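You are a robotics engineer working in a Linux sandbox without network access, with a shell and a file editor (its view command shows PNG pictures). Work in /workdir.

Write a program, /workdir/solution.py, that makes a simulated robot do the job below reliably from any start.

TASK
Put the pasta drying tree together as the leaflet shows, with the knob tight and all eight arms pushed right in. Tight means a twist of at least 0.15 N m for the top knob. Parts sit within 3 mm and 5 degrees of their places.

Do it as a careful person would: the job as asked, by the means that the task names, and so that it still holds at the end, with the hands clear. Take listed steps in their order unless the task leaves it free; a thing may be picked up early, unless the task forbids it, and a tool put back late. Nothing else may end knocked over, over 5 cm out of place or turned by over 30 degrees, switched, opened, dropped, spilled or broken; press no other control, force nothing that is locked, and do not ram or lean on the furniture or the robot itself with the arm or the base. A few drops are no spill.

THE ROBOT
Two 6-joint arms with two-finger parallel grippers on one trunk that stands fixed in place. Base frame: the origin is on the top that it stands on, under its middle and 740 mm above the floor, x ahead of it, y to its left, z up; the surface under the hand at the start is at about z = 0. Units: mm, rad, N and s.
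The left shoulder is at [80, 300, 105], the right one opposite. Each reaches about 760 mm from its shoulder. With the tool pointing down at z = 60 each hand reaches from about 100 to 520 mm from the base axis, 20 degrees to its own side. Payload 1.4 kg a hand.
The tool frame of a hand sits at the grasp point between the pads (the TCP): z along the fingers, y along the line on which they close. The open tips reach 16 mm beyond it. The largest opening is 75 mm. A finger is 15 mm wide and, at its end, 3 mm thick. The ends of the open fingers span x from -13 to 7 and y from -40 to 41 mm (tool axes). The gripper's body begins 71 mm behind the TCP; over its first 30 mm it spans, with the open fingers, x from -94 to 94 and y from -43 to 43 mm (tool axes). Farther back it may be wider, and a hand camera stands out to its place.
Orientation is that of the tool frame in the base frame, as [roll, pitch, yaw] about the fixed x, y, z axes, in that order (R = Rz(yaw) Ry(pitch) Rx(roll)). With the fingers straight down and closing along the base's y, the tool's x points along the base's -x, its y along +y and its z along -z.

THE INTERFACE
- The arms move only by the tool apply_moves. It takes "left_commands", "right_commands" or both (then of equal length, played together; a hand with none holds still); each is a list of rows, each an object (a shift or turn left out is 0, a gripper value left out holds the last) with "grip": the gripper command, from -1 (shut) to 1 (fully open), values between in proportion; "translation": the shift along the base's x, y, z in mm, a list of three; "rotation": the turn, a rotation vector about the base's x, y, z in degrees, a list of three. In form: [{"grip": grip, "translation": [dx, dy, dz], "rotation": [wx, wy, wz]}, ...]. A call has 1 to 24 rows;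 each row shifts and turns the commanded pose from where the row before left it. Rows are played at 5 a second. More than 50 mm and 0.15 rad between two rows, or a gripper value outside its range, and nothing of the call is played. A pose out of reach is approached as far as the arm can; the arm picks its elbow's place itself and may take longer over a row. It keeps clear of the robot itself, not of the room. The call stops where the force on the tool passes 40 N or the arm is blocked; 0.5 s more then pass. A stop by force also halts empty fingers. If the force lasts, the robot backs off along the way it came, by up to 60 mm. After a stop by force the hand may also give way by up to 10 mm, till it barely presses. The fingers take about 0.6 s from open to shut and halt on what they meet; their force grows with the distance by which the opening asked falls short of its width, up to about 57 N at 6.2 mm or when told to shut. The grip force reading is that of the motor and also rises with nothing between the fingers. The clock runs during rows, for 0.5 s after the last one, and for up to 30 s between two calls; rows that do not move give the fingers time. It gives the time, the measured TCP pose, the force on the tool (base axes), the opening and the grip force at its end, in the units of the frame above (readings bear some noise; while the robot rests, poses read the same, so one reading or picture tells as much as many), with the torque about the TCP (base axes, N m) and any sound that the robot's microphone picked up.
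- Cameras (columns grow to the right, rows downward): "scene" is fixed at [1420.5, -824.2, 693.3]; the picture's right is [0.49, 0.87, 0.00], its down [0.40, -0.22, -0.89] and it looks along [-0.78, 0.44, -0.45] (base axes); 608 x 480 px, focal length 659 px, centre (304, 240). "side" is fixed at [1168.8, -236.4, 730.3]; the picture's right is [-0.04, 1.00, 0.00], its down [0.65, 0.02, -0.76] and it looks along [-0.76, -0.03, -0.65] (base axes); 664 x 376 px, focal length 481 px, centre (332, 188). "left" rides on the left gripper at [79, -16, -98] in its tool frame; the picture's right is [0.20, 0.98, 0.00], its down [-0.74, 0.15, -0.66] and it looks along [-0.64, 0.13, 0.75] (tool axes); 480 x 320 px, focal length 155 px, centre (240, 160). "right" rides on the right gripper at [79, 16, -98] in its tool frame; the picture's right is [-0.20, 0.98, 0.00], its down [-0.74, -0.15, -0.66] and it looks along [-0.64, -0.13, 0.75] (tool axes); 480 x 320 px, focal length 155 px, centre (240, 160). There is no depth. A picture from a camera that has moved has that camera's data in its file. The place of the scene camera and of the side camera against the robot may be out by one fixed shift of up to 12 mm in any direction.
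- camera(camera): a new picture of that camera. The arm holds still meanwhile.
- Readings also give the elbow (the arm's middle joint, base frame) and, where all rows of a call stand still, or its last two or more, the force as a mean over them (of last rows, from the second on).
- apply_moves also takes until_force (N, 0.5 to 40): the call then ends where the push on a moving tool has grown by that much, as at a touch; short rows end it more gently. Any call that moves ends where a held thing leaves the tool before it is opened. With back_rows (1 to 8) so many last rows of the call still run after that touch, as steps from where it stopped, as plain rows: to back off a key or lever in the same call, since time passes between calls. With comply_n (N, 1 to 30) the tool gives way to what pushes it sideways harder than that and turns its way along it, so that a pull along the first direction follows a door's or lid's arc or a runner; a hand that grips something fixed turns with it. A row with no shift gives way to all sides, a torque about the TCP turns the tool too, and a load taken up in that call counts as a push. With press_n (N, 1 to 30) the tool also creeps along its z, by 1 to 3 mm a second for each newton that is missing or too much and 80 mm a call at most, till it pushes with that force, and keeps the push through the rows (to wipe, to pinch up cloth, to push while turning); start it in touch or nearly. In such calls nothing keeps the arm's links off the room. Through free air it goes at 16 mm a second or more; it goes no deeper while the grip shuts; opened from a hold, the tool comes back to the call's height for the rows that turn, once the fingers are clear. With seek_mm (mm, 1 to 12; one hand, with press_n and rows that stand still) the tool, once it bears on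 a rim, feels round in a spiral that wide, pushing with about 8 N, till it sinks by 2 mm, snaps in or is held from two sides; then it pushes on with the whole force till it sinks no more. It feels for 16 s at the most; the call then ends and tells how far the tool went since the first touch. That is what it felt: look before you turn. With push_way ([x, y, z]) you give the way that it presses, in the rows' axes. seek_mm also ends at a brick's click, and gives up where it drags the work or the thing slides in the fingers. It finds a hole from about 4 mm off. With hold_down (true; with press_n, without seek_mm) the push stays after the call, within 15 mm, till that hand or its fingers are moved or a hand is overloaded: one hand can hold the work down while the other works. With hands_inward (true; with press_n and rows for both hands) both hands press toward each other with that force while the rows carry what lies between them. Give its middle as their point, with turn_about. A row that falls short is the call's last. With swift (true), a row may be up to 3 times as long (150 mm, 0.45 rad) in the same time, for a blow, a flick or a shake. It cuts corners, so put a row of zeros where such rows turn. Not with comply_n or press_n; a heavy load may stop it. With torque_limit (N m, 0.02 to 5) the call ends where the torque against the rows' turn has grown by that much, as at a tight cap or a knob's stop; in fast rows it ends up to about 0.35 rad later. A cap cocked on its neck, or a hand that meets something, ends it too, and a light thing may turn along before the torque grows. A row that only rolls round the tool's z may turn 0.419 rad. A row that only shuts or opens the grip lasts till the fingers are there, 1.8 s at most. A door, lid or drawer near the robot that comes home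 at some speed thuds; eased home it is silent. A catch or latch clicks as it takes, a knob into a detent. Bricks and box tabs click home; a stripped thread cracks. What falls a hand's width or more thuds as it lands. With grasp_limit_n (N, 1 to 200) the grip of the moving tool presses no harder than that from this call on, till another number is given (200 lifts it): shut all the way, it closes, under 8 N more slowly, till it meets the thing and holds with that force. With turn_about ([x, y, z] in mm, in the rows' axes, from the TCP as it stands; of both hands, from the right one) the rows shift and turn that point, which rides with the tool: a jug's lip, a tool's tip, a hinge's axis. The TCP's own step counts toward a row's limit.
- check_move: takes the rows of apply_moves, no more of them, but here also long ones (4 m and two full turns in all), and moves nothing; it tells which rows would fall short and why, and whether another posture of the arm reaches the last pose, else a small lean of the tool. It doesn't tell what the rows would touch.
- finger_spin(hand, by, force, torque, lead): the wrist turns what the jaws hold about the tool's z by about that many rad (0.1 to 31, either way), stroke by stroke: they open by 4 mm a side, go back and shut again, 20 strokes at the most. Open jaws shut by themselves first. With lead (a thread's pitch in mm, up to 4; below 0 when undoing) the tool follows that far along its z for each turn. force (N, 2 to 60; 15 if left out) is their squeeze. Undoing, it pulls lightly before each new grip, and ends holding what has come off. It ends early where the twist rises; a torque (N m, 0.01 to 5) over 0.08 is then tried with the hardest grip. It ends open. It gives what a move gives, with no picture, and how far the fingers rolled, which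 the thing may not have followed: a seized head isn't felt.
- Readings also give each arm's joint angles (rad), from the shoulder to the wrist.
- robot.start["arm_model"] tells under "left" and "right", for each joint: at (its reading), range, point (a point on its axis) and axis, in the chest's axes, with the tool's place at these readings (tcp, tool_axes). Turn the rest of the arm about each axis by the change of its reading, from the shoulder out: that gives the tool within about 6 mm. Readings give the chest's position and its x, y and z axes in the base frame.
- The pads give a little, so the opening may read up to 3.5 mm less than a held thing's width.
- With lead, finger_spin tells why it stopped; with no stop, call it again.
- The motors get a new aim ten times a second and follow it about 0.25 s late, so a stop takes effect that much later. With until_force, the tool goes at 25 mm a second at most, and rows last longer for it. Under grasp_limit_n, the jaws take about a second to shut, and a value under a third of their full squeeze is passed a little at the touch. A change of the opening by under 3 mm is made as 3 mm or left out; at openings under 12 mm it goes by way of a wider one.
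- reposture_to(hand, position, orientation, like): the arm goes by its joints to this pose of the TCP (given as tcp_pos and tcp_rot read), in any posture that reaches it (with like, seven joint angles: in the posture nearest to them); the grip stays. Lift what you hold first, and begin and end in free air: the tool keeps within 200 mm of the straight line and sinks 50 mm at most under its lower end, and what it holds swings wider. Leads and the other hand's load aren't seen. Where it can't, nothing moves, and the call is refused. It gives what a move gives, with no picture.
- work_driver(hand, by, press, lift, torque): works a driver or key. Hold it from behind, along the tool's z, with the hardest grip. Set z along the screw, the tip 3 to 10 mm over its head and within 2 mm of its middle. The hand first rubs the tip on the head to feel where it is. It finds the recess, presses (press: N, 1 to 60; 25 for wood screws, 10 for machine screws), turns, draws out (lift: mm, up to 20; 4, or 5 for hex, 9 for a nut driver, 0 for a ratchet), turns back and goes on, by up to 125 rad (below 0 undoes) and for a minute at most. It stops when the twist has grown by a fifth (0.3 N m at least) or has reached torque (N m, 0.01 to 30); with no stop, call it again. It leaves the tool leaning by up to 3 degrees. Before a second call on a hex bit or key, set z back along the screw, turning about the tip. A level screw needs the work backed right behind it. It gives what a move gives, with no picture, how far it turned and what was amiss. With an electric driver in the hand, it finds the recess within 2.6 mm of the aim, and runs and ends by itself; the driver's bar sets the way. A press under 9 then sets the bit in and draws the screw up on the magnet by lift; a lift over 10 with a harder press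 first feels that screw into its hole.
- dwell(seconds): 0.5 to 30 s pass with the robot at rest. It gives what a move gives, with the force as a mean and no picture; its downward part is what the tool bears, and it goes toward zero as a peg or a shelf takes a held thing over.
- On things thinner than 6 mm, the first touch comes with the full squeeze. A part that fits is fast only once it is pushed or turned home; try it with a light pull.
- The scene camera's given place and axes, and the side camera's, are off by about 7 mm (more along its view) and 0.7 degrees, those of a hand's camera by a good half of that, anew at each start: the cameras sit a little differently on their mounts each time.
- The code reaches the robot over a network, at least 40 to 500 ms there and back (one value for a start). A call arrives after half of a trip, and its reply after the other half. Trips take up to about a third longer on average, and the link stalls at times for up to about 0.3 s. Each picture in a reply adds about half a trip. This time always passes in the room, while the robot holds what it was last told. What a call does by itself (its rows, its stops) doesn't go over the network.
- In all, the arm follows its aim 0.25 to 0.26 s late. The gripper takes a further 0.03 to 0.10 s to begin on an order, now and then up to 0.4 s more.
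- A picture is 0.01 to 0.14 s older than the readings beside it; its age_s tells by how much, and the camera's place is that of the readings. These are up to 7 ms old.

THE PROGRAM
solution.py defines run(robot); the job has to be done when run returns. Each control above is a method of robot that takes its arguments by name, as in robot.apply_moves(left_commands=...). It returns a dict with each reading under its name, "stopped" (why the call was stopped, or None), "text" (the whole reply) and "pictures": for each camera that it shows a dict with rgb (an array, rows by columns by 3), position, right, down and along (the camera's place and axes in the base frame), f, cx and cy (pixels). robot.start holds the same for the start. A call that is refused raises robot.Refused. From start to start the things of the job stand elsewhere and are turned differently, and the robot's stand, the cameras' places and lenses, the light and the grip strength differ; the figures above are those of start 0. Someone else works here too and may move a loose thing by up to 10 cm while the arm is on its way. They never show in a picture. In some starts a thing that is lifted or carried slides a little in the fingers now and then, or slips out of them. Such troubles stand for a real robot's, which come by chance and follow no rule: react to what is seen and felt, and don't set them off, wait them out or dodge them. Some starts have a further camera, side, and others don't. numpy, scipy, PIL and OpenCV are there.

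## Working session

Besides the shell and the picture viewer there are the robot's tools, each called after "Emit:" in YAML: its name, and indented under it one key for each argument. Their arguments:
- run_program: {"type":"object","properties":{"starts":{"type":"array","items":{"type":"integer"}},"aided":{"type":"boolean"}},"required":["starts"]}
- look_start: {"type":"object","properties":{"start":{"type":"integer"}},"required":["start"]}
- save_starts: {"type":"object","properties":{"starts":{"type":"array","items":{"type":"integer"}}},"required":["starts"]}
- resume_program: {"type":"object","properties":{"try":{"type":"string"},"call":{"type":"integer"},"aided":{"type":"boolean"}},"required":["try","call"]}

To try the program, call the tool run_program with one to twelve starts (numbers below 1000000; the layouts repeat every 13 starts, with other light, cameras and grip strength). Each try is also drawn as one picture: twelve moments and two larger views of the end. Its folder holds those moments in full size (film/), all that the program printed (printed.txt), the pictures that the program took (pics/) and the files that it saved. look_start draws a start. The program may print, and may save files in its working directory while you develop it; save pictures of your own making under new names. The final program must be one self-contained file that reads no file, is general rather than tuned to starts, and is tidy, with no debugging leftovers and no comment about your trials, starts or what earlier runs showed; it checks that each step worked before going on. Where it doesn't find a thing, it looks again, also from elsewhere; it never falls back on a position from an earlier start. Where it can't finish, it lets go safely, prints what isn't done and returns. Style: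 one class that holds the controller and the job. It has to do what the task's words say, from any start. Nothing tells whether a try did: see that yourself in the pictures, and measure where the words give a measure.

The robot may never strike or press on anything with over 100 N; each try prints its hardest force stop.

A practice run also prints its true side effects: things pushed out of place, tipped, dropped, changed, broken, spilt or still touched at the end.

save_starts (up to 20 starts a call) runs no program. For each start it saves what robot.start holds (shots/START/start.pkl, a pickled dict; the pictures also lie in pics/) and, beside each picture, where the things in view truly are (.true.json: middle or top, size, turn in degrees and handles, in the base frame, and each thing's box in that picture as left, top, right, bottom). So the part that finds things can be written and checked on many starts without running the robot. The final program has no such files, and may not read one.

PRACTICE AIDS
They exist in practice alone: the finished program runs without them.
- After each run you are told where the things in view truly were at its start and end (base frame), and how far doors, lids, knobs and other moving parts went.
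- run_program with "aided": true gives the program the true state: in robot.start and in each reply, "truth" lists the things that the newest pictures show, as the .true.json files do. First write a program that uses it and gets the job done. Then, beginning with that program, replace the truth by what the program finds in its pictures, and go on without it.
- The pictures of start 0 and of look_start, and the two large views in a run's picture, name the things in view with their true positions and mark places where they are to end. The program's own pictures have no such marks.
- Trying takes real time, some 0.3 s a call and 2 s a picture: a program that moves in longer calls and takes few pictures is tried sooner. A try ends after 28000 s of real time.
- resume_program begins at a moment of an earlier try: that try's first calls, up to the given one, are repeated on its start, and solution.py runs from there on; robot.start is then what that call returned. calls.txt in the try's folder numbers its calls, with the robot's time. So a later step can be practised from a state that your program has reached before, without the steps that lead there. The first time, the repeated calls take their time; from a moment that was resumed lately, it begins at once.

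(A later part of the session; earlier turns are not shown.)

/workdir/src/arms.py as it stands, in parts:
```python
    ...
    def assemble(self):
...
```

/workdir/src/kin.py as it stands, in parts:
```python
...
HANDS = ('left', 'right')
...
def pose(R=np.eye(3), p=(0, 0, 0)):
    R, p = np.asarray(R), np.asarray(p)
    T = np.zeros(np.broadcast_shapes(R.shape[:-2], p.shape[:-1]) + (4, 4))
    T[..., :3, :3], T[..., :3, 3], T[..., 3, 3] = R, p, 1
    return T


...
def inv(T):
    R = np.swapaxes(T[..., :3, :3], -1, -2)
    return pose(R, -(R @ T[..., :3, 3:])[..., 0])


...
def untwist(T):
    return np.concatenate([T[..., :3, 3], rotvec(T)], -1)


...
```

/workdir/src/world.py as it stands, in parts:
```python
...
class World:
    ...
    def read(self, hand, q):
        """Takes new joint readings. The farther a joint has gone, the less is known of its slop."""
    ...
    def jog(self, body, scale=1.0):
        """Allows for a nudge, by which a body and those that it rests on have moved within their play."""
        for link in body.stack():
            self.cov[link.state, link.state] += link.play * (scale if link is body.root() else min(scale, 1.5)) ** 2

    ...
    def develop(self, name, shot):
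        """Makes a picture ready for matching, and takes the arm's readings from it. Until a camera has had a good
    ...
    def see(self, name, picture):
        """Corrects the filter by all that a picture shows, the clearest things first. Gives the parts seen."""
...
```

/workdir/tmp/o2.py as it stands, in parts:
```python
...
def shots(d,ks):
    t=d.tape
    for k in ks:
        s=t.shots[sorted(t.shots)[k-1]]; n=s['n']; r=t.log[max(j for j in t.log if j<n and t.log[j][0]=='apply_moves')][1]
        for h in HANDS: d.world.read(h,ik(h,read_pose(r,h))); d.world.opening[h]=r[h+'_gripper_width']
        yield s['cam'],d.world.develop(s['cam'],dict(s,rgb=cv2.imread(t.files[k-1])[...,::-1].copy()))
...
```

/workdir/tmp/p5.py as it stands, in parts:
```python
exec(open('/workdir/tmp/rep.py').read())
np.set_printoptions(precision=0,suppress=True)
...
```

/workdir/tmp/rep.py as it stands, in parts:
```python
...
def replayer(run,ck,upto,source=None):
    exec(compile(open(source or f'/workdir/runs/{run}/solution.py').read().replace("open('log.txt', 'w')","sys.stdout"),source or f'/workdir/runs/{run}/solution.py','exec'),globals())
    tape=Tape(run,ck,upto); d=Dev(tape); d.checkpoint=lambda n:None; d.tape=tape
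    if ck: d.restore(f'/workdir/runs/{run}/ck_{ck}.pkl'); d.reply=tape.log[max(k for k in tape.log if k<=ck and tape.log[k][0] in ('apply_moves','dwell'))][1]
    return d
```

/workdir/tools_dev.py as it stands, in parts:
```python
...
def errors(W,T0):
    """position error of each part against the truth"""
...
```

```bash
cd /workdir; cat tmp/rep.py; cat src/dev.py; ls runs | tail -n 12; cat lg st
```

```text
"""exact offline replay of a dev run from a checkpoint: d=replayer(run,ck,upto[,source]); d.assemble() raises Stop at call upto"""
exec(open('/workdir/tools_dev.py').read())
import glob
class Stop(BaseException): pass
class Tape:
    Refused=KeyError
    def __init__(s,run,n,upto):
        s.run=run; L=pickle.load(open(f'/workdir/runs/{run}/log.pkl','rb')); s.start=L['start']; s.log={k:(name,r) for k,name,r in L['log']}; s.shots={x['n']:x for x in L['shots']}; s.n=n; s.upto=upto; s.args={}
        s.files=sorted((f for f in glob.glob(f'/workdir/runs/{run}/pics/*.png') if '/000_' not in f),key=lambda f:int(f.split('/')[-1].split('_')[0])); s.order={x['n']:i for i,x in enumerate(L['shots'])}
        s.lines={int(l.split()[1]):l for l in open(f'/workdir/runs/{run}/log.txt') if l.startswith('  | ')}
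    def __getattr__(s,name):
        if name.startswith('__'): raise AttributeError(name)
        def f(**kw):
            s.n+=1; s.args[s.n]=kw
            if s.n>s.upto or s.log[s.n][0]!=name: raise Stop((s.n,name,s.log.get(s.n,[0])[0]))
            r=dict(s.log[s.n][1],text=s.lines.get(s.n,''))
            if name=='camera': r['pictures']={kw['camera']:dict(s.shots[s.n],rgb=cv2.imread(s.files[s.order[s.n]])[...,::-1].copy())}
            return r
        return f
def replayer(run,ck,upto,source=None):
    exec(compile(open(source or f'/workdir/runs/{run}/solution.py').read().replace("open('log.txt', 'w')","sys.stdout"),source or f'/workdir/runs/{run}/solution.py','exec'),globals())
    tape=Tape(run,ck,upto); d=Dev(tape); d.checkpoint=lambda n:None; d.tape=tape
    if ck: d.restore(f'/workdir/runs/{run}/ck_{ck}.pkl'); d.reply=tape.log[max(k for k in tape.log if k<=ck and tape.log[k][0] in ('apply_moves','dwell'))][1]
    return d


import builtins, pickle, time, os, sys, traceback, copy
_f = open('log.txt', 'w')
np.set_printoptions(precision=2, suppress=True, linewidth=200, legacy='1.25')
def print(*a, **k): builtins.print(*a, file=_f, flush=True)
U = np.array([1, 1, 1, 57.3, 57.3, 57.3])
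NAMES={'lower cross foot':'lower foot','upper cross foot':'upper foot','pasta tree post':'post','pale hub':'pale hub','dark hub':'dark hub','spacer collar':'collar','top knob':'knob','drying arm':'dowel'}

class Spy:
    """logs all calls"""
    def __init__(self, robot):
        self.robot = robot; self.start = robot.start; self.log = []; self.shots = []; self.plays = []; self.n = 0; self.truth = robot.start.get('truth'); self.owner = None; self.Refused = robot.Refused; self.t = 0; self.wall = 0
    def __getattr__(self, name):
        if name.startswith('__'): raise AttributeError(name)
        def f(**kw):
            t0 = time.time(); r = getattr(self.robot, name)(**kw); self.n += 1; self.wall += time.time() - t0
            if r.get('truth'): self.truth = r['truth']
            self.t = r.get('time', self.t)
            self.log.append((self.n, name, {k: v for k, v in r.items() if k not in ('pictures', 'text')}))
            extra = [l for l in r['text'].split('\n') if l and not l.startswith(('left_', 'right_', 'time', 'chest', 'taken', 'every row')) and 'joints allow' not in l]
            if r.get('stopped') or (extra and name != 'camera'): print('  |', self.n, name, r.get('stopped'), extra)
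            if name == 'camera':
                w = self.owner.world; p = r['pictures'][kw['camera']]
                self.shots.append(dict(p, rgb=cv2.imencode('.jpg', np.asarray(p['rgb'])[..., ::-1], [1, 93])[1], cam=kw['camera'], n=self.n, joints=dict(w.joints), opening=dict(w.opening), truth=r.get('truth')))
            return r
        return f

class DevPickler(pickle.Pickler):
    def persistent_id(self, o):
        if isinstance(o, type) and globals().get(o.__name__) is o and o.__name__ in ('Shape', 'Body', 'World', 'Room', 'Picture', 'Spy', 'Dev'): return o.__name__
    def reducer_override(self, o):
        if type(o).__name__ in ('Shape', 'Body', 'World', 'Room', 'Picture'): return object.__new__, (type(o),), o.__dict__
        return NotImplemented
class DevUnpickler(pickle.Unpickler):
    def persistent_load(self, n): return globals()[n]

class Dev(Assembler):
    def __init__(self, robot):
        spy = Spy(robot); super().__init__(spy); spy.owner = self; self.t0 = time.time(); self.c0 = time.process_time()
    def say(self, *a):
        print('[%d #%d t=%.0f]' % (self.robot.n, len(self.robot.shots), self.robot.t), *a)
        if a[0] == 'STEP' and self.explored: self.checkpoint(self.robot.n)
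    def noted(self, c, s):
        W = self.world; shot = self.robot.shots[-1]
        shot['camera'] = W.place(W.cameras[c]); shot['parts'] = [(p.name, W.place(p), p in s, W.fits.get(p)) for p in W.parts]
        for e in W.events: self.say('   event', c, *e)
        return s
    def look(self, *cameras):
        return set().union(*[self.noted(c, Assembler.look(self, c)) for c in cameras])
    def chart(self, c, p):
        return self.noted(c, super().chart(c, p))
    def checkpoint(self, tag):
        state = {k: v for k, v in self.__dict__.items() if k not in ('robot', 'reply', 't0', 'c0')}
        R = self.room; keep = R.views, R.space; R.dev = None; R.views, R.space = [(*v[:4], cv2.imencode('.png', v[4])[1]) for v in R.views], None
        G = {p.shape: p.shape.grasps for p in self.world.bodies if p.shape}
        for s in G: s.grasps = None
        with open(f'ck_{tag}.pkl', 'wb') as f: DevPickler(f).dump((state, self.robot.n))
        R.views, R.space = keep
        for s in G: s.grasps = G[s]
    def restore(self, path):
        fresh = self.world; state, n = DevUnpickler(open(path, 'rb')).load(); self.__dict__.update(state); self.robot.n = n
        for a, b in zip(self.world.bodies, fresh.bodies): a.shape = b.shape; a.__dict__.setdefault('strayed', not a.found and a.play.any())
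        self.room.__dict__.setdefault('top', None); self.room.__dict__.setdefault('slack', 0); [a.__dict__.setdefault('haunts', False) for a in self.world.bodies]; self.room.set_heights(self.room.heights); self.room.views = [(*v[:4], cv2.imdecode(v[4], 0)) for v in self.room.views]
    def save(self):
        self.say('END wall %.0f robot %.0f cpu %.0f' % (time.time() - self.t0, self.robot.wall, time.process_time() - self.c0))
        pickle.dump({'log': self.robot.log, 'shots': self.robot.shots, 'start': self.robot.start}, open('log.pkl', 'wb'))
    def true(self, name):
        return [(t['centre'], t['yaw'], t.get('tilt')) for t in self.robot.truth or () if NAMES.get(t['name']) == name]
    def truth_in(self, hub, socket):
        h = [t for t in self.robot.truth or () if NAMES.get(t['name']) == hub.name]
        if not h: return ''
        c = np.array(h[0]['centre']); e = (self.world.place(hub) @ socket @ shift(z=70))[:3, 3]
        t = min((t for t in self.robot.truth if t['name'] == 'drying arm'), key=lambda t: norm(np.array(t['centre']) - e), default=None)
        return t and 'TRUE %.1f tilt %s' % (114 - norm(np.array(t['centre']) - c), t['tilt'])

RESUME = None
def run(robot):
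    d = Dev(robot)
    try:
        if RESUME: d.restore(RESUME)
        d.assemble()
    except Exception:
        print(traceback.format_exc())
    finally:
        d.save()
042_start77
042_start90
043_start52
043_start54
043_start55
043_start57
043_start58
043_start59
043_start60
043_start61
043_start62
043_start63
#!/bin/bash
# lg run [from] : compact log
cut -c1-${W:-200} /workdir/runs/$1/log.txt | sed 's/  */ /g; s/np.float64//g' | grep -v '^ *\(File\|~\|self\|\^\|Traceback\)' | tail -n +${2:-1}
#!/bin/bash
# st RUN 'step name N' : the lines of one step
W=${W:-150} /workdir/lg $1 | awk -v k="STEP $2" 'index($0,"STEP"){f=index($0,k)} f' | grep -v "stops so far: [0-9]*.\]" | sed 's/ t=[0-9]*\]/]/'
```

```bash
cd /workdir; ./st 043_start61 'fit the dark hub' | cut -c1-170 | head -n 120
```

```text
[218 #75] STEP fit the dark hub 1
[218 #75] FETCH dark hub direct inf left detour 13.4 (5.3, 'right', array([346.87, 195.8 , 29. ]))
[218 #75] TAKE right dark hub [ -5.14 -0. 19.13 169.16 0. 61.57] [-82.24 13.56 134.39 55.79 -33.17 51.41]
[222 #76] hover [ 0.08 0.02 0.04 0. -0.03 -0.02] [0.37 0.25 0.45 0.2 0.18 0.2 ]
[225 #77] at grasp [-1.55 0.39 1.83 -0.04 -0.36 -0.72]
[228 #78] lifted 57.7 [-0.6 -0.09 -0.11 0.21 0.18 -0.07] [0.44 0.27 0.58 0.44 0.8 0.29]
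[233 #79] put dark hub [-1.58 -0.14 -0.47 0.13 0.2 -0.23]
[236 #80] FETCH dark hub direct 0.0 left detour inf None
[236 #80] TAKE left dark hub [ 0. -0. 13. 132.72 0. 121.62] [-16.76 18.61 104.43 52.34 -1.91 -22.17]
[241 #81] hover [ 1.79 0.34 -0.24 -0. 0.02 0.17] [0.57 0.52 0.58 0.42 0.15 0.15]
[244 #82] at grasp [ 1.16 1.14 -2.01 -0.28 0.08 -0.08]
[247 #83] lifted 57.4 [ 0.88 -0.13 -4.26 0.04 0.37 0.21] [0.67 0.32 0.57 0.36 0.3 0.3 ]
[253 #86] MATE dark hub ['left', 'right'] [-1.81 0.45 48.81] [-75.09 1.55 117.19 -35.04 -44.47 3.91]
[259 #88] event right nudged dark hub (0.41, 284) (0.91, 200) [-5.61 0.99 -2.08 4.52 -0.44 -1.95]
[259 #88] centred 6.1
[262 #89] event left nudged dark hub (0.45, 258) (0.81, 258) [ 2.72 0.25 3.19 -1.72 1.16 1.66]
[263 #90] event right nudged dark hub (0.49, 216) (0.94, 212) [-0.69 0.9 -4.41 3.82 -1.12 -3.21]
[263 #90] centred 2.0
[269 #92] event right nudged dark hub (0.49, 157) (0.93, 139) [-2.37 0.94 -1.92 3.95 0.18 -3.68]
[269 #92] centred 2.4
[271 #92] eased 20 0j [ 1.86 -0.21 32.58] [-0.7, -2.1, 1.3]
[273 #92] eased 14 0j [ 0.64 0.3 32.13] [-0.2, -1.1, 1.2]
[275 #94] looked [-1.34 -0.23 33.68]
[281 #96] event right nudged dark hub (0.36, 184) (0.79, 193) [ 1.47 0.92 -3.22 5.45 0.65 -1. ]
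[281 #96] centred 2.3
[285 #98] centred 1.9
[293 #100] centred 1.4
[295 #100] eased 22 0j [-0.98 -0.36 36.18] [0.7, 0.3, 2.2]
[297 #100] eased 16 0j [-1.06 0.18 36.12] [-0.2, 0.6, 2.1]
[299 #102] looked [-1.79 2.27 37.97]
[308 #103] event left nudged pale hub (0.59, 448) (0.94, 436) [ 0.17 2.46 -0.09 0.52 0.83 0.79]
[309 #104] event right nudged pale hub (0.57, 229) (0.98, 216) [ 1.45 -4.03 -0.03 0.71 1.2 -0.58]
[309 #104] event right nudged collar (0.54, 231) (0.96, 216) [ 0.68 0.23 0.14 -0.18 -0.5 0.02]
[309 #104] centred 8.3
[317 #106] centred 2.9
[325 #108] centred 2.5
[327 #108] eased 22 (1.3-0.7j) [-0.15 0.44 35.99] [1.5, 2.8, 4.6]
[329 #108] eased 16 (1.3-0.7j) [-0.2 -0.05 35.91] [1.2, 1.9, 3.9]
[331 #110] looked [-1.17 1.93 37.91]
[337 #112] centred 0.8
[339 #112] eased 22 (-1.3+0.7j) [-1.87 0.53 35.73] [0.2, 0.9, 4.2]
[341 #112] eased 16 (-1.3+0.7j) [-2.07 0.53 35.59] [1.3, 2.0, 4.1]
[343 #114] looked [-1.3 1.06 37.79]
[349 #116] centred 0.7
[351 #116] eased 22 (0.6+1.1j) [-0.76 0.92 35.6 ] [-0.5, 1.1, 4.3]
[353 #116] eased 16 (0.6+1.1j) [ 0.08 0.66 35.67] [0.5, 1.0, 4.1]
[355 #118] looked [-1.32 0.96 37.83]
[363 #120] centred 1.3
[369 #122] centred 1.2
[373 #124] centred 1.1
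[375 #124] eased 22 (-0.6-1.1j) [-1.8 -0.63 35.68] [1.1, 0.8, 4.1]
[377 #124] eased 16 (-0.6-1.1j) [-1.88 -1.11 35.57] [1.1, 2.5, 5.1]
[379 #126] looked [-1.55 0.14 37.94]
[388 #127] event left nudged pale hub (0.49, 434) (0.94, 452) [ 0.8 1.89 0.05 -0.42 0.43 0.68]
[389 #128] centred 3.4
[393 #130] centred 3.0
[396 #131] event left nudged pale hub (0.54, 435) (0.93, 451) [ 1.99 0.85 0.24 -0.31 0.38 1.82]
[397 #132] centred 4.4
[399 #132] eased 22 (2.7-1.4j) [ 3.11 -4.19 36.35] [-0.7, 4.6, 5.5]
[401 #132] eased 16 (2.7-1.4j) [ 2.31 -6.17 35.88] [-0.5, 4.2, 6.6]
[403 #134] event right nudged pale hub (0.42, 217) (0.96, 225) [ 3.5 -3.67 0.52 0.45 -0.38 3.31]
[403 #134] event right nudged lower foot (0.54, 235) (0.99, 227) [ 2.66 -0.09 -0. -0. -0. 0.98]
[403 #134] looked [-4.78 5.17 36.38]
[411 #136] centred 2.4
[418 #137] event left nudged collar (0.6, 257) (0.81, 283) [-1.54 -1.64 -0.04 0.64 -0.02 -0.14]
[419 #138] centred 2.1
[423 #140] centred 1.8
[425 #140] eased 22 (-2.7+1.4j) [-2.2 0.21 34.94] [0.8, 0.8, 7.0]
[427 #140] eased 16 (-2.7+1.4j) [-2.59 -0.57 34.45] [1.2, 2.3, 6.9]
[429 #142] looked [-2.2 0.05 37.04]
[432 #142] FAILURE the dark hub doesn't go in
[432 #142] STEP fit the dark hub 2
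[438 #143] event scene nudged post (0.31, 231) (0.86, 248) [ 0.08 -1.19 0.08 -2.67 -0.43 -0.2 ]
[438 #143] event scene nudged pale hub (0.25, 114) (0.97, 112) [-9.33 0.4 -0.36 -0.17 -2.19 -1.2 ]
[438 #143] event scene nudged collar (0.51, 98) (0.96, 96) [ 1.77 0.52 -0. -0.21 0.46 0.02]
[446 #149] event left nudged dark hub (0.51, 247) (0.8, 309) [ 3.28 -1.96 9.52 -15.63 -1.58 7.35]
[450 #151] FAILURE the post has moved
[450 #151] STEP fit the dark hub 3
[465 #158] MATE dark hub ['left', 'right'] [ 0.6 1.32 50.13] [-78.42 4.9 113.04 -34.39 -49.84 4.43]
[471 #160] centred 0.6
[473 #160] eased 20 0j [-0.46 -0.28 25.17] [0.6, -0.6, -0.4]
[475 #160] eased 14 0j [-0.84 -0.03 19.73] [-0.1, -0.2, -1.0]
[477 #160] eased -4 0j [-1.25 0.05 2.54] [-0.3, 0.5, 0.0]
[479 #160] eased -11 0j [-1.22 -0.09 -0.41] [0.3, -0.5, 1.3]
[481 #162] looked [-0.34 -0.6 1.18]
[485 #164] SEATED dark hub 0 [-0.32 -0.07 0.73 0.33 0.13 -0.56] []
```

```bash
cd /workdir; ls runs/043_start61/ck_* | tr '\n' ' '; cat > tmp/q1.py <<'EOF'
exec(open('/workdir/tmp/rep.py').read())
import io, contextlib
RUN='043_start61'
def go_to(upto):
    d=replayer(RUN,218,upto)
    try:
        with contextlib.redirect_stdout(io.StringIO()): d.assemble()
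    except Stop as e: pass
    return d
d=go_to(465); good=d.world.part['dark hub'].pose.copy(); 
for upto in (257,273,297,329):
  d=go_to(upto)
  W=d.world; part=W.part['dark hub']
  keep=(W.cov.copy(),{h:W.errors[h].copy() for h in HANDS},[b.pose.copy() for b in W.bodies])
  for scale in (0.5,3,6,12):
   for order in ((0,1),(1,0)):
    W.cov=keep[0].copy(); W.errors={h:keep[1][h].copy() for h in HANDS}
    for b,p in zip(W.bodies,keep[2]): b.pose=p.copy()
    t=d.tape; shots=[]
    for n in (upto+1,upto+2):
        cam=t.shots[n]['cam']; shots.append((cam,dict(t.shots[n],rgb=cv2.imread(t.files[t.order[n]])[...,::-1].copy())))
    W.jog(part,scale); out=[]
    for i in order:
        cam,s=shots[i]; W.see(cam,W.develop(cam,s)); out.append((cam,W.fits.get(part)))
    sys.__stdout__.write('%d %s %s %s\n'%(upto,scale,out,untwist(inv(good)@part.pose)*U))
EOF
timeout 550 ./py tmp/q1.py 2>&1 | grep -v '^\[' | tail -n 40
```

```text
runs/043_start61/ck_1038.pkl runs/043_start61/ck_106.pkl runs/043_start61/ck_1080.pkl runs/043_start61/ck_1145.pkl runs/043_start61/ck_1198.pkl runs/043_start61/ck_1213.pkl runs/043_start61/ck_1224.pkl runs/043_start61/ck_1235.pkl runs/043_start61/ck_1247.pkl runs/043_start61/ck_1258.pkl runs/043_start61/ck_1268.pkl runs/043_start61/ck_1280.pkl runs/043_start61/ck_170.pkl runs/043_start61/ck_218.pkl runs/043_start61/ck_32.pkl runs/043_start61/ck_432.pkl runs/043_start61/ck_450.pkl runs/043_start61/ck_47.pkl runs/043_start61/ck_485.pkl runs/043_start61/ck_522.pkl runs/043_start61/ck_70.pkl runs/043_start61/ck_718.pkl runs/043_start61/ck_787.pkl runs/043_start61/ck_843.pkl 257 0.5 [('left', (0.84, 293)), ('right', (0.83, 255))] [-5.28  1.26 -2.5   4.63 -0.79 -1.99]
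257 0.5 [('right', (0.76, 146)), ('left', (0.82, 300))] [-0.98  0.48  0.05  0.72  0.4   0.32]
257 3 [('left', (0.85, 300)), ('right', (0.86, 203))] [-5.83  1.31 -2.57  4.63 -0.73 -0.74]
257 3 [('right', (0.82, 178)), ('left', (0.84, 294))] [-0.63  0.47 -0.14  0.74  0.38  0.31]
257 6 [('left', (0.83, 301)), ('right', (0.82, 252))] [-5.35  1.47 -2.49  4.69 -0.68 -1.73]
257 6 [('right', (0.91, 145)), ('left', (0.85, 293))] [-0.89  0.5   0.03  0.71  0.31  0.23]
257 12 [('left', (0.82, 300)), ('right', (0.86, 130))] [-4.95  1.45 -2.54  4.72 -0.73 -2.34]
257 12 [('right', (0.83, 211)), ('left', (0.65, 278))] [ 0.71  2.2  -2.04  4.97 -0.91 -0.04]
273 0.5 [('left', (0.73, 254)), ('right', (0.57, 339))] [-5.51  3.5  -5.6  10.66 -0.51 -6.71]
273 0.5 [('right', (0.54, 159)), ('left', (0.74, 251))] [-5.59  3.52 -5.55 10.69 -0.48 -6.71]
273 3 [('left', (0.72, 289)), ('right', (0.63, 146))] [-5.48  3.5  -5.61 10.66 -0.51 -6.7 ]
273 3 [('right', (0.63, 130)), ('left', (0.72, 259))] [-5.58  3.52 -5.55 10.7  -0.49 -6.71]
273 6 [('left', (0.84, 250)), ('right', (0.77, 503))] [ 0.56  0.27 -0.86  0.87 -0.98 -0.38]
273 6 [('right', (0.76, 276)), ('left', (0.36, 223))] [ -8.01   6.93 -10.56  20.52   0.23  -6.03]
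273 12 [('left', (0.63, 233)), ('right', (0.41, 492))] [-8.91  1.46 -4.33  1.92 13.17  2.26]
273 12 [('right', (0.67, 187)), ('left', (0.43, 185))] [ -8.03   6.91 -10.62  20.5    0.08  -6.23]
297 0.5 [('left', (0.35, 191)), ('right', (0.48, 160))] [-3.6   4.75 -8.52 16.11 -0.04 -7.97]
297 0.5 [('right', (0.48, 152)), ('left', (0.41, 208))] [-3.61  4.74 -8.5  16.11 -0.04 -7.97]
297 3 [('left', (0.33, 223)), ('right', (0.57, 155))] [-3.6   4.75 -8.52 16.11 -0.04 -7.97]
297 3 [('right', (0.57, 153)), ('left', (0.36, 244))] [-3.61  4.74 -8.5  16.11 -0.04 -7.97]
297 6 [('left', (0.56, 208)), ('right', (0.46, 220))] [-3.6   4.74 -8.51 16.11 -0.03 -7.97]
297 6 [('right', (0.57, 140)), ('left', (0.62, 161))] [-3.61  4.74 -8.5  16.11 -0.04 -7.97]
297 12 [('left', (0.58, 258)), ('right', (0.37, 282))] [-3.6   4.74 -8.51 16.11 -0.03 -7.97]
297 12 [('right', (0.63, 177)), ('left', (0.56, 249))] [-3.61  4.74 -8.5  16.11 -0.04 -7.97]
329 0.5 [('left', (0.26, 216)), ('right', (0.34, 311))] [-3.55  4.74 -8.44 16.1  -0.05 -7.98]
329 0.5 [('right', (0.41, 125)), ('left', (0.36, 186))] [-3.55  4.74 -8.44 16.1  -0.05 -7.98]
329 3 [('left', (0.28, 178)), ('right', (0.42, 216))] [-3.55  4.74 -8.44 16.1  -0.05 -7.98]
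329 3 [('right', (0.39, 184)), ('left', (0.31, 173))] [-3.55  4.74 -8.44 16.1  -0.05 -7.99]
329 6 [('left', (0.32, 285)), ('right', (0.48, 293))] [-3.55  4.74 -8.45 16.1  -0.05 -7.98]
329 6 [('right', (0.47, 221)), ('left', (0.56, 188))] [-3.55  4.74 -8.44 16.1  -0.05 -7.98]
329 12 [('left', (0.73, 156)), ('right', (0.43, 586))] [10.    2.07 -8.07  8.51 -5.06  4.58]
329 12 [('right', (0.54, 243)), ('left', (0.73, 160))] [ 7.47  1.83 -7.14  8.51 -3.15  5.  ]
```

```bash
cd /workdir; cat tmp/sh.py | head -40; K=2 C=2 ./py tmp/sh.py 043_start61 85 87 88 89 2>&1 | tail -n 8; cat src/picture.py
```

```text
# sh.py RUN shot... : montage with model overlay (red = seen, blue = not)
exec(open('/workdir/tools_dev.py').read())
d=pickle.load(open(f'/workdir/runs/{sys.argv[1]}/log.pkl','rb'))
W=World(d['start'],np.random.default_rng(0)); SH={b.name:b.shape for b in W.bodies if b.shape}
import os; K=float(os.environ.get('K',1.3)); ims=[]
for i in map(int,sys.argv[2:]):
    s=d['shots'][i-1]; im=cv2.resize(cv2.imdecode(s['rgb'],1),None,fx=K,fy=K,interpolation=cv2.INTER_CUBIC)
    txt=[]
    for name,T,seen,fit in s.get('parts',()):
        sh=SH[name]
        if not len(sh.edges) or os.environ.get('RAW'): continue
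        X=inv(s['camera'])@T; eye=inv(X)[:3,3]; P=sh.contours(eye)[0]; P=P[~sh.hides(eye,P)][::2]; c=apply(X,P); c=c[c[:,2]>20]
        for u in (np.array([s['cx'],s['cy']])+s['f']*c[:,:2]/c[:,2:])*K:
            if abs(u).max()<3000: cv2.circle(im,tuple(int(x) for x in u),0,(0,0,255) if seen else (255,0,0),-1)
        if fit and name!='dowel': txt.append('%s%s'%(name,fit))
    print(i,s['cam'],'call',s['n'],*txt)
    cv2.putText(im,'%d %s'%(i,s['cam']),(4,16),0,.55,(0,255,255),2); ims.append(im)
h=max(i.shape[0] for i in ims); w=max(i.shape[1] for i in ims); ims=[np.pad(i,((0,h-i.shape[0]),(0,w-i.shape[1]),(0,0))) for i in ims]
n=min(len(ims),int(os.environ.get('C',2))); ims+=[0*ims[0]]*(-len(ims)%n)
cv2.imwrite('/workdir/tmp/m.png',np.vstack([np.hstack(ims[i:i+n]) for i in range(0,len(ims),n)]))
85 left call 252 post(np.float64(0.94), 179) pale hub(np.float64(1.0), 38) collar(np.float64(0.96), 131) dark hub(np.float64(0.85), 328)
87 left call 258 post(np.float64(0.82), 131) pale hub(np.float64(0.96), 301) collar(np.float64(0.85), 138) dark hub(np.float64(0.85), 293)
88 right call 259 lower foot(np.float64(0.99), 233) upper foot(np.float64(1.0), 58) post(np.float64(0.88), 289) pale hub(np.float64(0.85), 210) collar(np.float64(0.96), 218) dark hub(np.float64(0.91), 200)
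89 left call 262 post(np.float64(0.87), 115) pale hub(np.float64(0.93), 393) collar(np.float64(0.89), 179) dark hub(np.float64(0.81), 258)


# ---------------------------------------------------------------- pictures

def ramp(value, zero, one):
    return np.clip((value - zero) / (one - zero), 0, 1)


class Picture:
    """A camera picture with its pinhole model; the pose has x right, y down and z along the view."""

    WAYS = 8

    def __init__(self, shot):
        self.image = cv2.GaussianBlur(np.asarray(shot['rgb'], np.float32), (0, 0), 0.6)
        self.f = shot['f']
        self.centre = np.array([shot['cx'] - 0.5, shot['cy'] - 0.5])
        self.size = np.array(self.image.shape[1::-1])
        u, _, vt = np.linalg.svd(np.stack([shot['right'], shot['down'], shot['along']], 1))
        self.pose = pose(u @ vt, shot['position'])
        red, green, blue = np.log(self.image + 4).transpose(2, 0, 1)
        self.tones = np.stack([red - green, blue - green, green], -1)
        self.gain = 1 / np.clip(cv2.blur(self.image.mean(2), (5, 5)) / 80, 0.35, 1)
        across, down = (cv2.Sobel(self.image, cv2.CV_32F, i, 1 - i) * self.gain[..., None] / 8 for i in (1, 0))
        xx, xy, yy = (np.sum(a * b, 2) for a, b in ((across, across), (across, down), (down, down)))
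        steps = [np.sqrt(np.abs(np.cos(a) ** 2 * xx + np.sin(2 * a) * xy + np.sin(a) ** 2 * yy), dtype=np.float32)
                 for a in circle(self.WAYS) / 2]
        self.edges = np.array([cv2.GaussianBlur(ramp(step - steps[i - self.WAYS // 2], 1.0, 9.0), (0, 0), 1.0)
                               for i, step in enumerate(steps)])
        self.colours = {}

    def classify(self, table):
        """Tells wood, table and robot apart, given the table's tones in this camera. What is burnt out to white may
        be pale wood."""
        red, blue, light = (self.tones - np.float32(table)).transpose(2, 0, 1)
        burnt = ramp(self.image[..., 0], 238, 248)
        wood = np.maximum(burnt * ramp(blue, 0.09, 0.03), ramp(red - 0.7 * blue, 0.2, 0.34) * ramp(red, 0.1, 0.2))
        self.colours = {'wood': wood, 'pale': np.maximum(burnt, wood * ramp(light, -2.6, -2.1)),
                        'dark': np.maximum(wood * ramp(light, 0.2, -0.1), ramp(light, -0.9, -1.3)),
                        'robot': ramp(light, 0.0, -0.4) * ramp(red, 0.42, 0.32),
                        'table': ramp(np.hypot(red, 0.8 * blue), 0.11, 0.07) * ramp(light, -1.3, -1.0)}

    def project(self, points):
        return self.centre + self.f * points[..., :2] / np.maximum(points[..., 2:], 1e-3)

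    def inside(self, pixels, border=2):
        return np.all((pixels >= border) & (pixels <= self.size - 1 - border), -1)

    def sample(self, image, pixels):
        pixels = np.ascontiguousarray(pixels, np.float32)
        return cv2.remap(image, pixels, None, cv2.INTER_LINEAR, borderMode=cv2.BORDER_REPLICATE)

    def covered(self, hidden, step):
        """The pixels behind which points are hidden, tried in steps of some pixels."""
        coarse = np.stack(np.meshgrid(*[np.arange(0, n, step) for n in self.size]), -1)
        rays = unit(np.concatenate([coarse - self.centre, np.full(coarse.shape[:2] + (1,), self.f)], -1))
        mask = hidden(3000 * rays.reshape(-1, 3)).reshape(coarse.shape[:2])
        return cv2.resize(np.uint8(mask), None, fx=step, fy=step)[:self.size[1], :self.size[0]] > 0

    def on_plane(self, camera, height=0.0):
        """Where each pixel's ray meets a level plane; far away if it doesn't."""
        flat = (np.stack(np.meshgrid(*map(np.arange, self.size)), -1) - self.centre) / self.f
        rays = flat @ camera[:3, :2].T + camera[:3, 2]
        return camera[:2, 3] + rays[..., :2] * (camera[2, 3] - height) / np.maximum(-rays[..., 2:], 1e-3)


class Outline:
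    """The edges that a shape shows in a picture, and their fit to that picture."""

    def __init__(self, picture, shape, X, hidden):
        """X is the shape's pose in the camera's frame; hidden tells which points there other things cover."""
        self.picture, self.shape = picture, shape
        eye = inv(X)[:3, 3]
        P, D, out = shape.contours(eye)
        seen = apply(X, P)
        pixels = picture.project(seen)
        length = norm(picture.project(apply(X, P + D)) - pixels)
        keep = np.flatnonzero((seen[:, 2] > 20) & picture.inside(pixels, 4) & (length > 0.05))
        spacing = max(1.5, length[keep].sum() / 260)
        keep = keep[np.diff(np.cumsum(length[keep]) // spacing, prepend=-1) > 0]
        keep = keep[~shape.hides(eye, P[keep])]
        keep = keep[~hidden(seen[keep])]
        self.points, self.steps, self.outward = P[keep], D[keep], out[keep]
        self.lengths = np.maximum(length[keep], spacing)
        self.outer = self.outward.any(1)
        self.length = self.lengths.sum()

    def at(self, X):
        """Pixels, outward normals, and how the pixels follow a small move of the shape."""
        picture, seen = self.picture, apply(X, self.points)
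        pixels = picture.project(seen)
        lens = np.concatenate([np.tile(picture.f * np.eye(2), (len(seen), 1, 1)),
                               (picture.centre - pixels)[..., None]], 2) @ X[:3, :3] / seen[:, 2, None, None]
        normals = unit(np.einsum('nij,nj->ni', lens, self.steps))[:, ::-1] * [1, -1]
        normals[np.einsum('ni,nij,nj->n', normals, lens, self.outward) < 0] *= -1
        return pixels, normals, np.concatenate([lens, np.cross(self.points[:, None], lens)], 2)

    def spread(self, X, cov):
        """The ways in which the pose is unsure (columns, one sigma each), and the pixels that each amounts to."""
        _, normals, flow = self.at(X)
        rows = np.einsum('ni,nij->nj', normals, flow)
        root = np.linalg.cholesky(cov + 1e-12 * np.eye(6))
        sizes, ways = np.linalg.eigh(root.T @ rows.T @ rows @ root / len(rows))
        return root @ ways, np.sqrt(sizes.clip(0))

    def guesses(self, X, cov, rng):
        """The few poses within the uncertainty at which the outline lies best on edges."""
        ways, sizes = self.spread(X, cov)
        if sizes[-1] < 0.7:
            return [X]
        picture, some = self.picture, slice(None, None, 1 + len(self.points) // 70)
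        pixels, normals, flow = (a[some] for a in self.at(X))
        draws = 1.3 * rng.standard_normal((int(min(9000, 3 * np.prod(1 + 3 * sizes))), 6)) * (sizes > 0.35)
        draws[0] = 0
        shifted = pixels + (draws @ (flow @ ways).reshape(-1, 6).T).reshape(len(draws), -1, 2)
        u, v = np.clip(np.rint(shifted).astype(np.int32), 0, picture.size - 1).transpose(2, 0, 1)
        way = np.rint(np.arctan2(normals[:, 1], normals[:, 0]) / np.pi * picture.WAYS).astype(int) % picture.WAYS
        colour = picture.sample(picture.colours[self.shape.colour], shifted - 1.5 * normals * self.outer[some, None])
        score = np.mean((0.25 + picture.edges[way, v, u]) * colour, 1) - 0.004 * np.sum(draws ** 2, 1)
        found = []
        for _ in range(3):
            best = draws[score.argmax()]
            found.append(X @ twist(ways @ best))
            score[norm((draws - best) * sizes) < 2.5] = -1
            if score.max() < 0:
                break
        return found

    def offsets(self, pixels, normals, reach):
        """How far along its normal each point finds an edge, and how clear that edge is."""
        picture, along = self.picture, np.arange(-reach - 1, reach + 1.1, 0.5)
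        profile = picture.sample(picture.image, pixels[:, None] + along[:, None] * normals[:, None])
        step = norm(profile[:, 2:] - profile[:, :-2]) * picture.sample(picture.gain, pixels[:, None])
        peaks = (step[:, 1:-1] >= step[:, :-2]) & (step[:, 1:-1] > step[:, 2:])
        score = np.minimum(step[:, 1:-1], 30) * peaks * np.exp(-0.5 * (along[2:-2] / reach) ** 2)
        i, j = np.arange(len(score)), score.argmax(1)
        a, b, c = step[i, j], step[i, j + 1], step[i, j + 2]
        offset = along[j + 2] + np.clip(0.25 * (a - c) / np.minimum(a - 2 * b + c, -1e-6), -0.5, 0.5)
        inner = pixels + (offset - np.outer((1.5, 3), self.outer))[..., None] * normals
        colour = picture.sample(picture.colours[self.shape.colour], inner).max(0)
        return offset, ramp(score[i, j], 4, 14) * ramp(colour, 0.1, 0.5)

    def refine(self, X, prior, cov, reaches):
        """Draws the pose onto the edges. Gives it, the share of edges found, and what they tell of prior's error."""
        stiffness = np.linalg.inv(cov + 1e-12 * np.eye(6))
        for reach in reaches:
            pixels, normals, flow = self.at(X)
            offset, clear = self.offsets(pixels, normals, reach)
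            rows, so_far, x = np.einsum('ni,nij->nj', normals, flow), untwist(inv(prior) @ X), np.zeros(6)
            for _ in range(3):
                weight = clear * np.minimum(self.lengths, 3) / (1 + ((offset - rows @ x) * 2.5 / reach) ** 2) ** 2
                information, pull = rows.T @ (rows * weight[:, None]), rows.T @ (weight * offset)
                x = np.linalg.solve(information + stiffness, pull - stiffness @ so_far)
            X = X @ twist(x)
        worth = self.lengths * np.where(self.outer, 1, 0.35)
        share = np.sum(worth * ramp(clear, 0, 0.5) * ramp(np.abs(offset - rows @ x), 1.2, 0.6)) / worth.sum()
        return X, share, information, information @ so_far + pull


def match(picture, shape, X, cov, hidden, rng, outline=None):
    """Fits a shape whose pose in the camera's frame is about X. Gives what refine gives and the edges' length."""
    outline = outline or Outline(picture, shape, X, hidden)
    if outline.length < 20:
        return None
    fits = [outline.refine(guess, X, cov, (3, 2)) for guess in outline.guesses(X, cov, rng)]
    best = max(fits, key=lambda fit: fit[1])[0]
    if gap(best, X)[0] > 0.7 or gap(best, X)[1] > DEG:
        outline = Outline(picture, shape, best, hidden)
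    return (*outline.refine(best, X, cov, (2, 1.5, 1.5)), outline.length) if outline.length >= 20 else None
```

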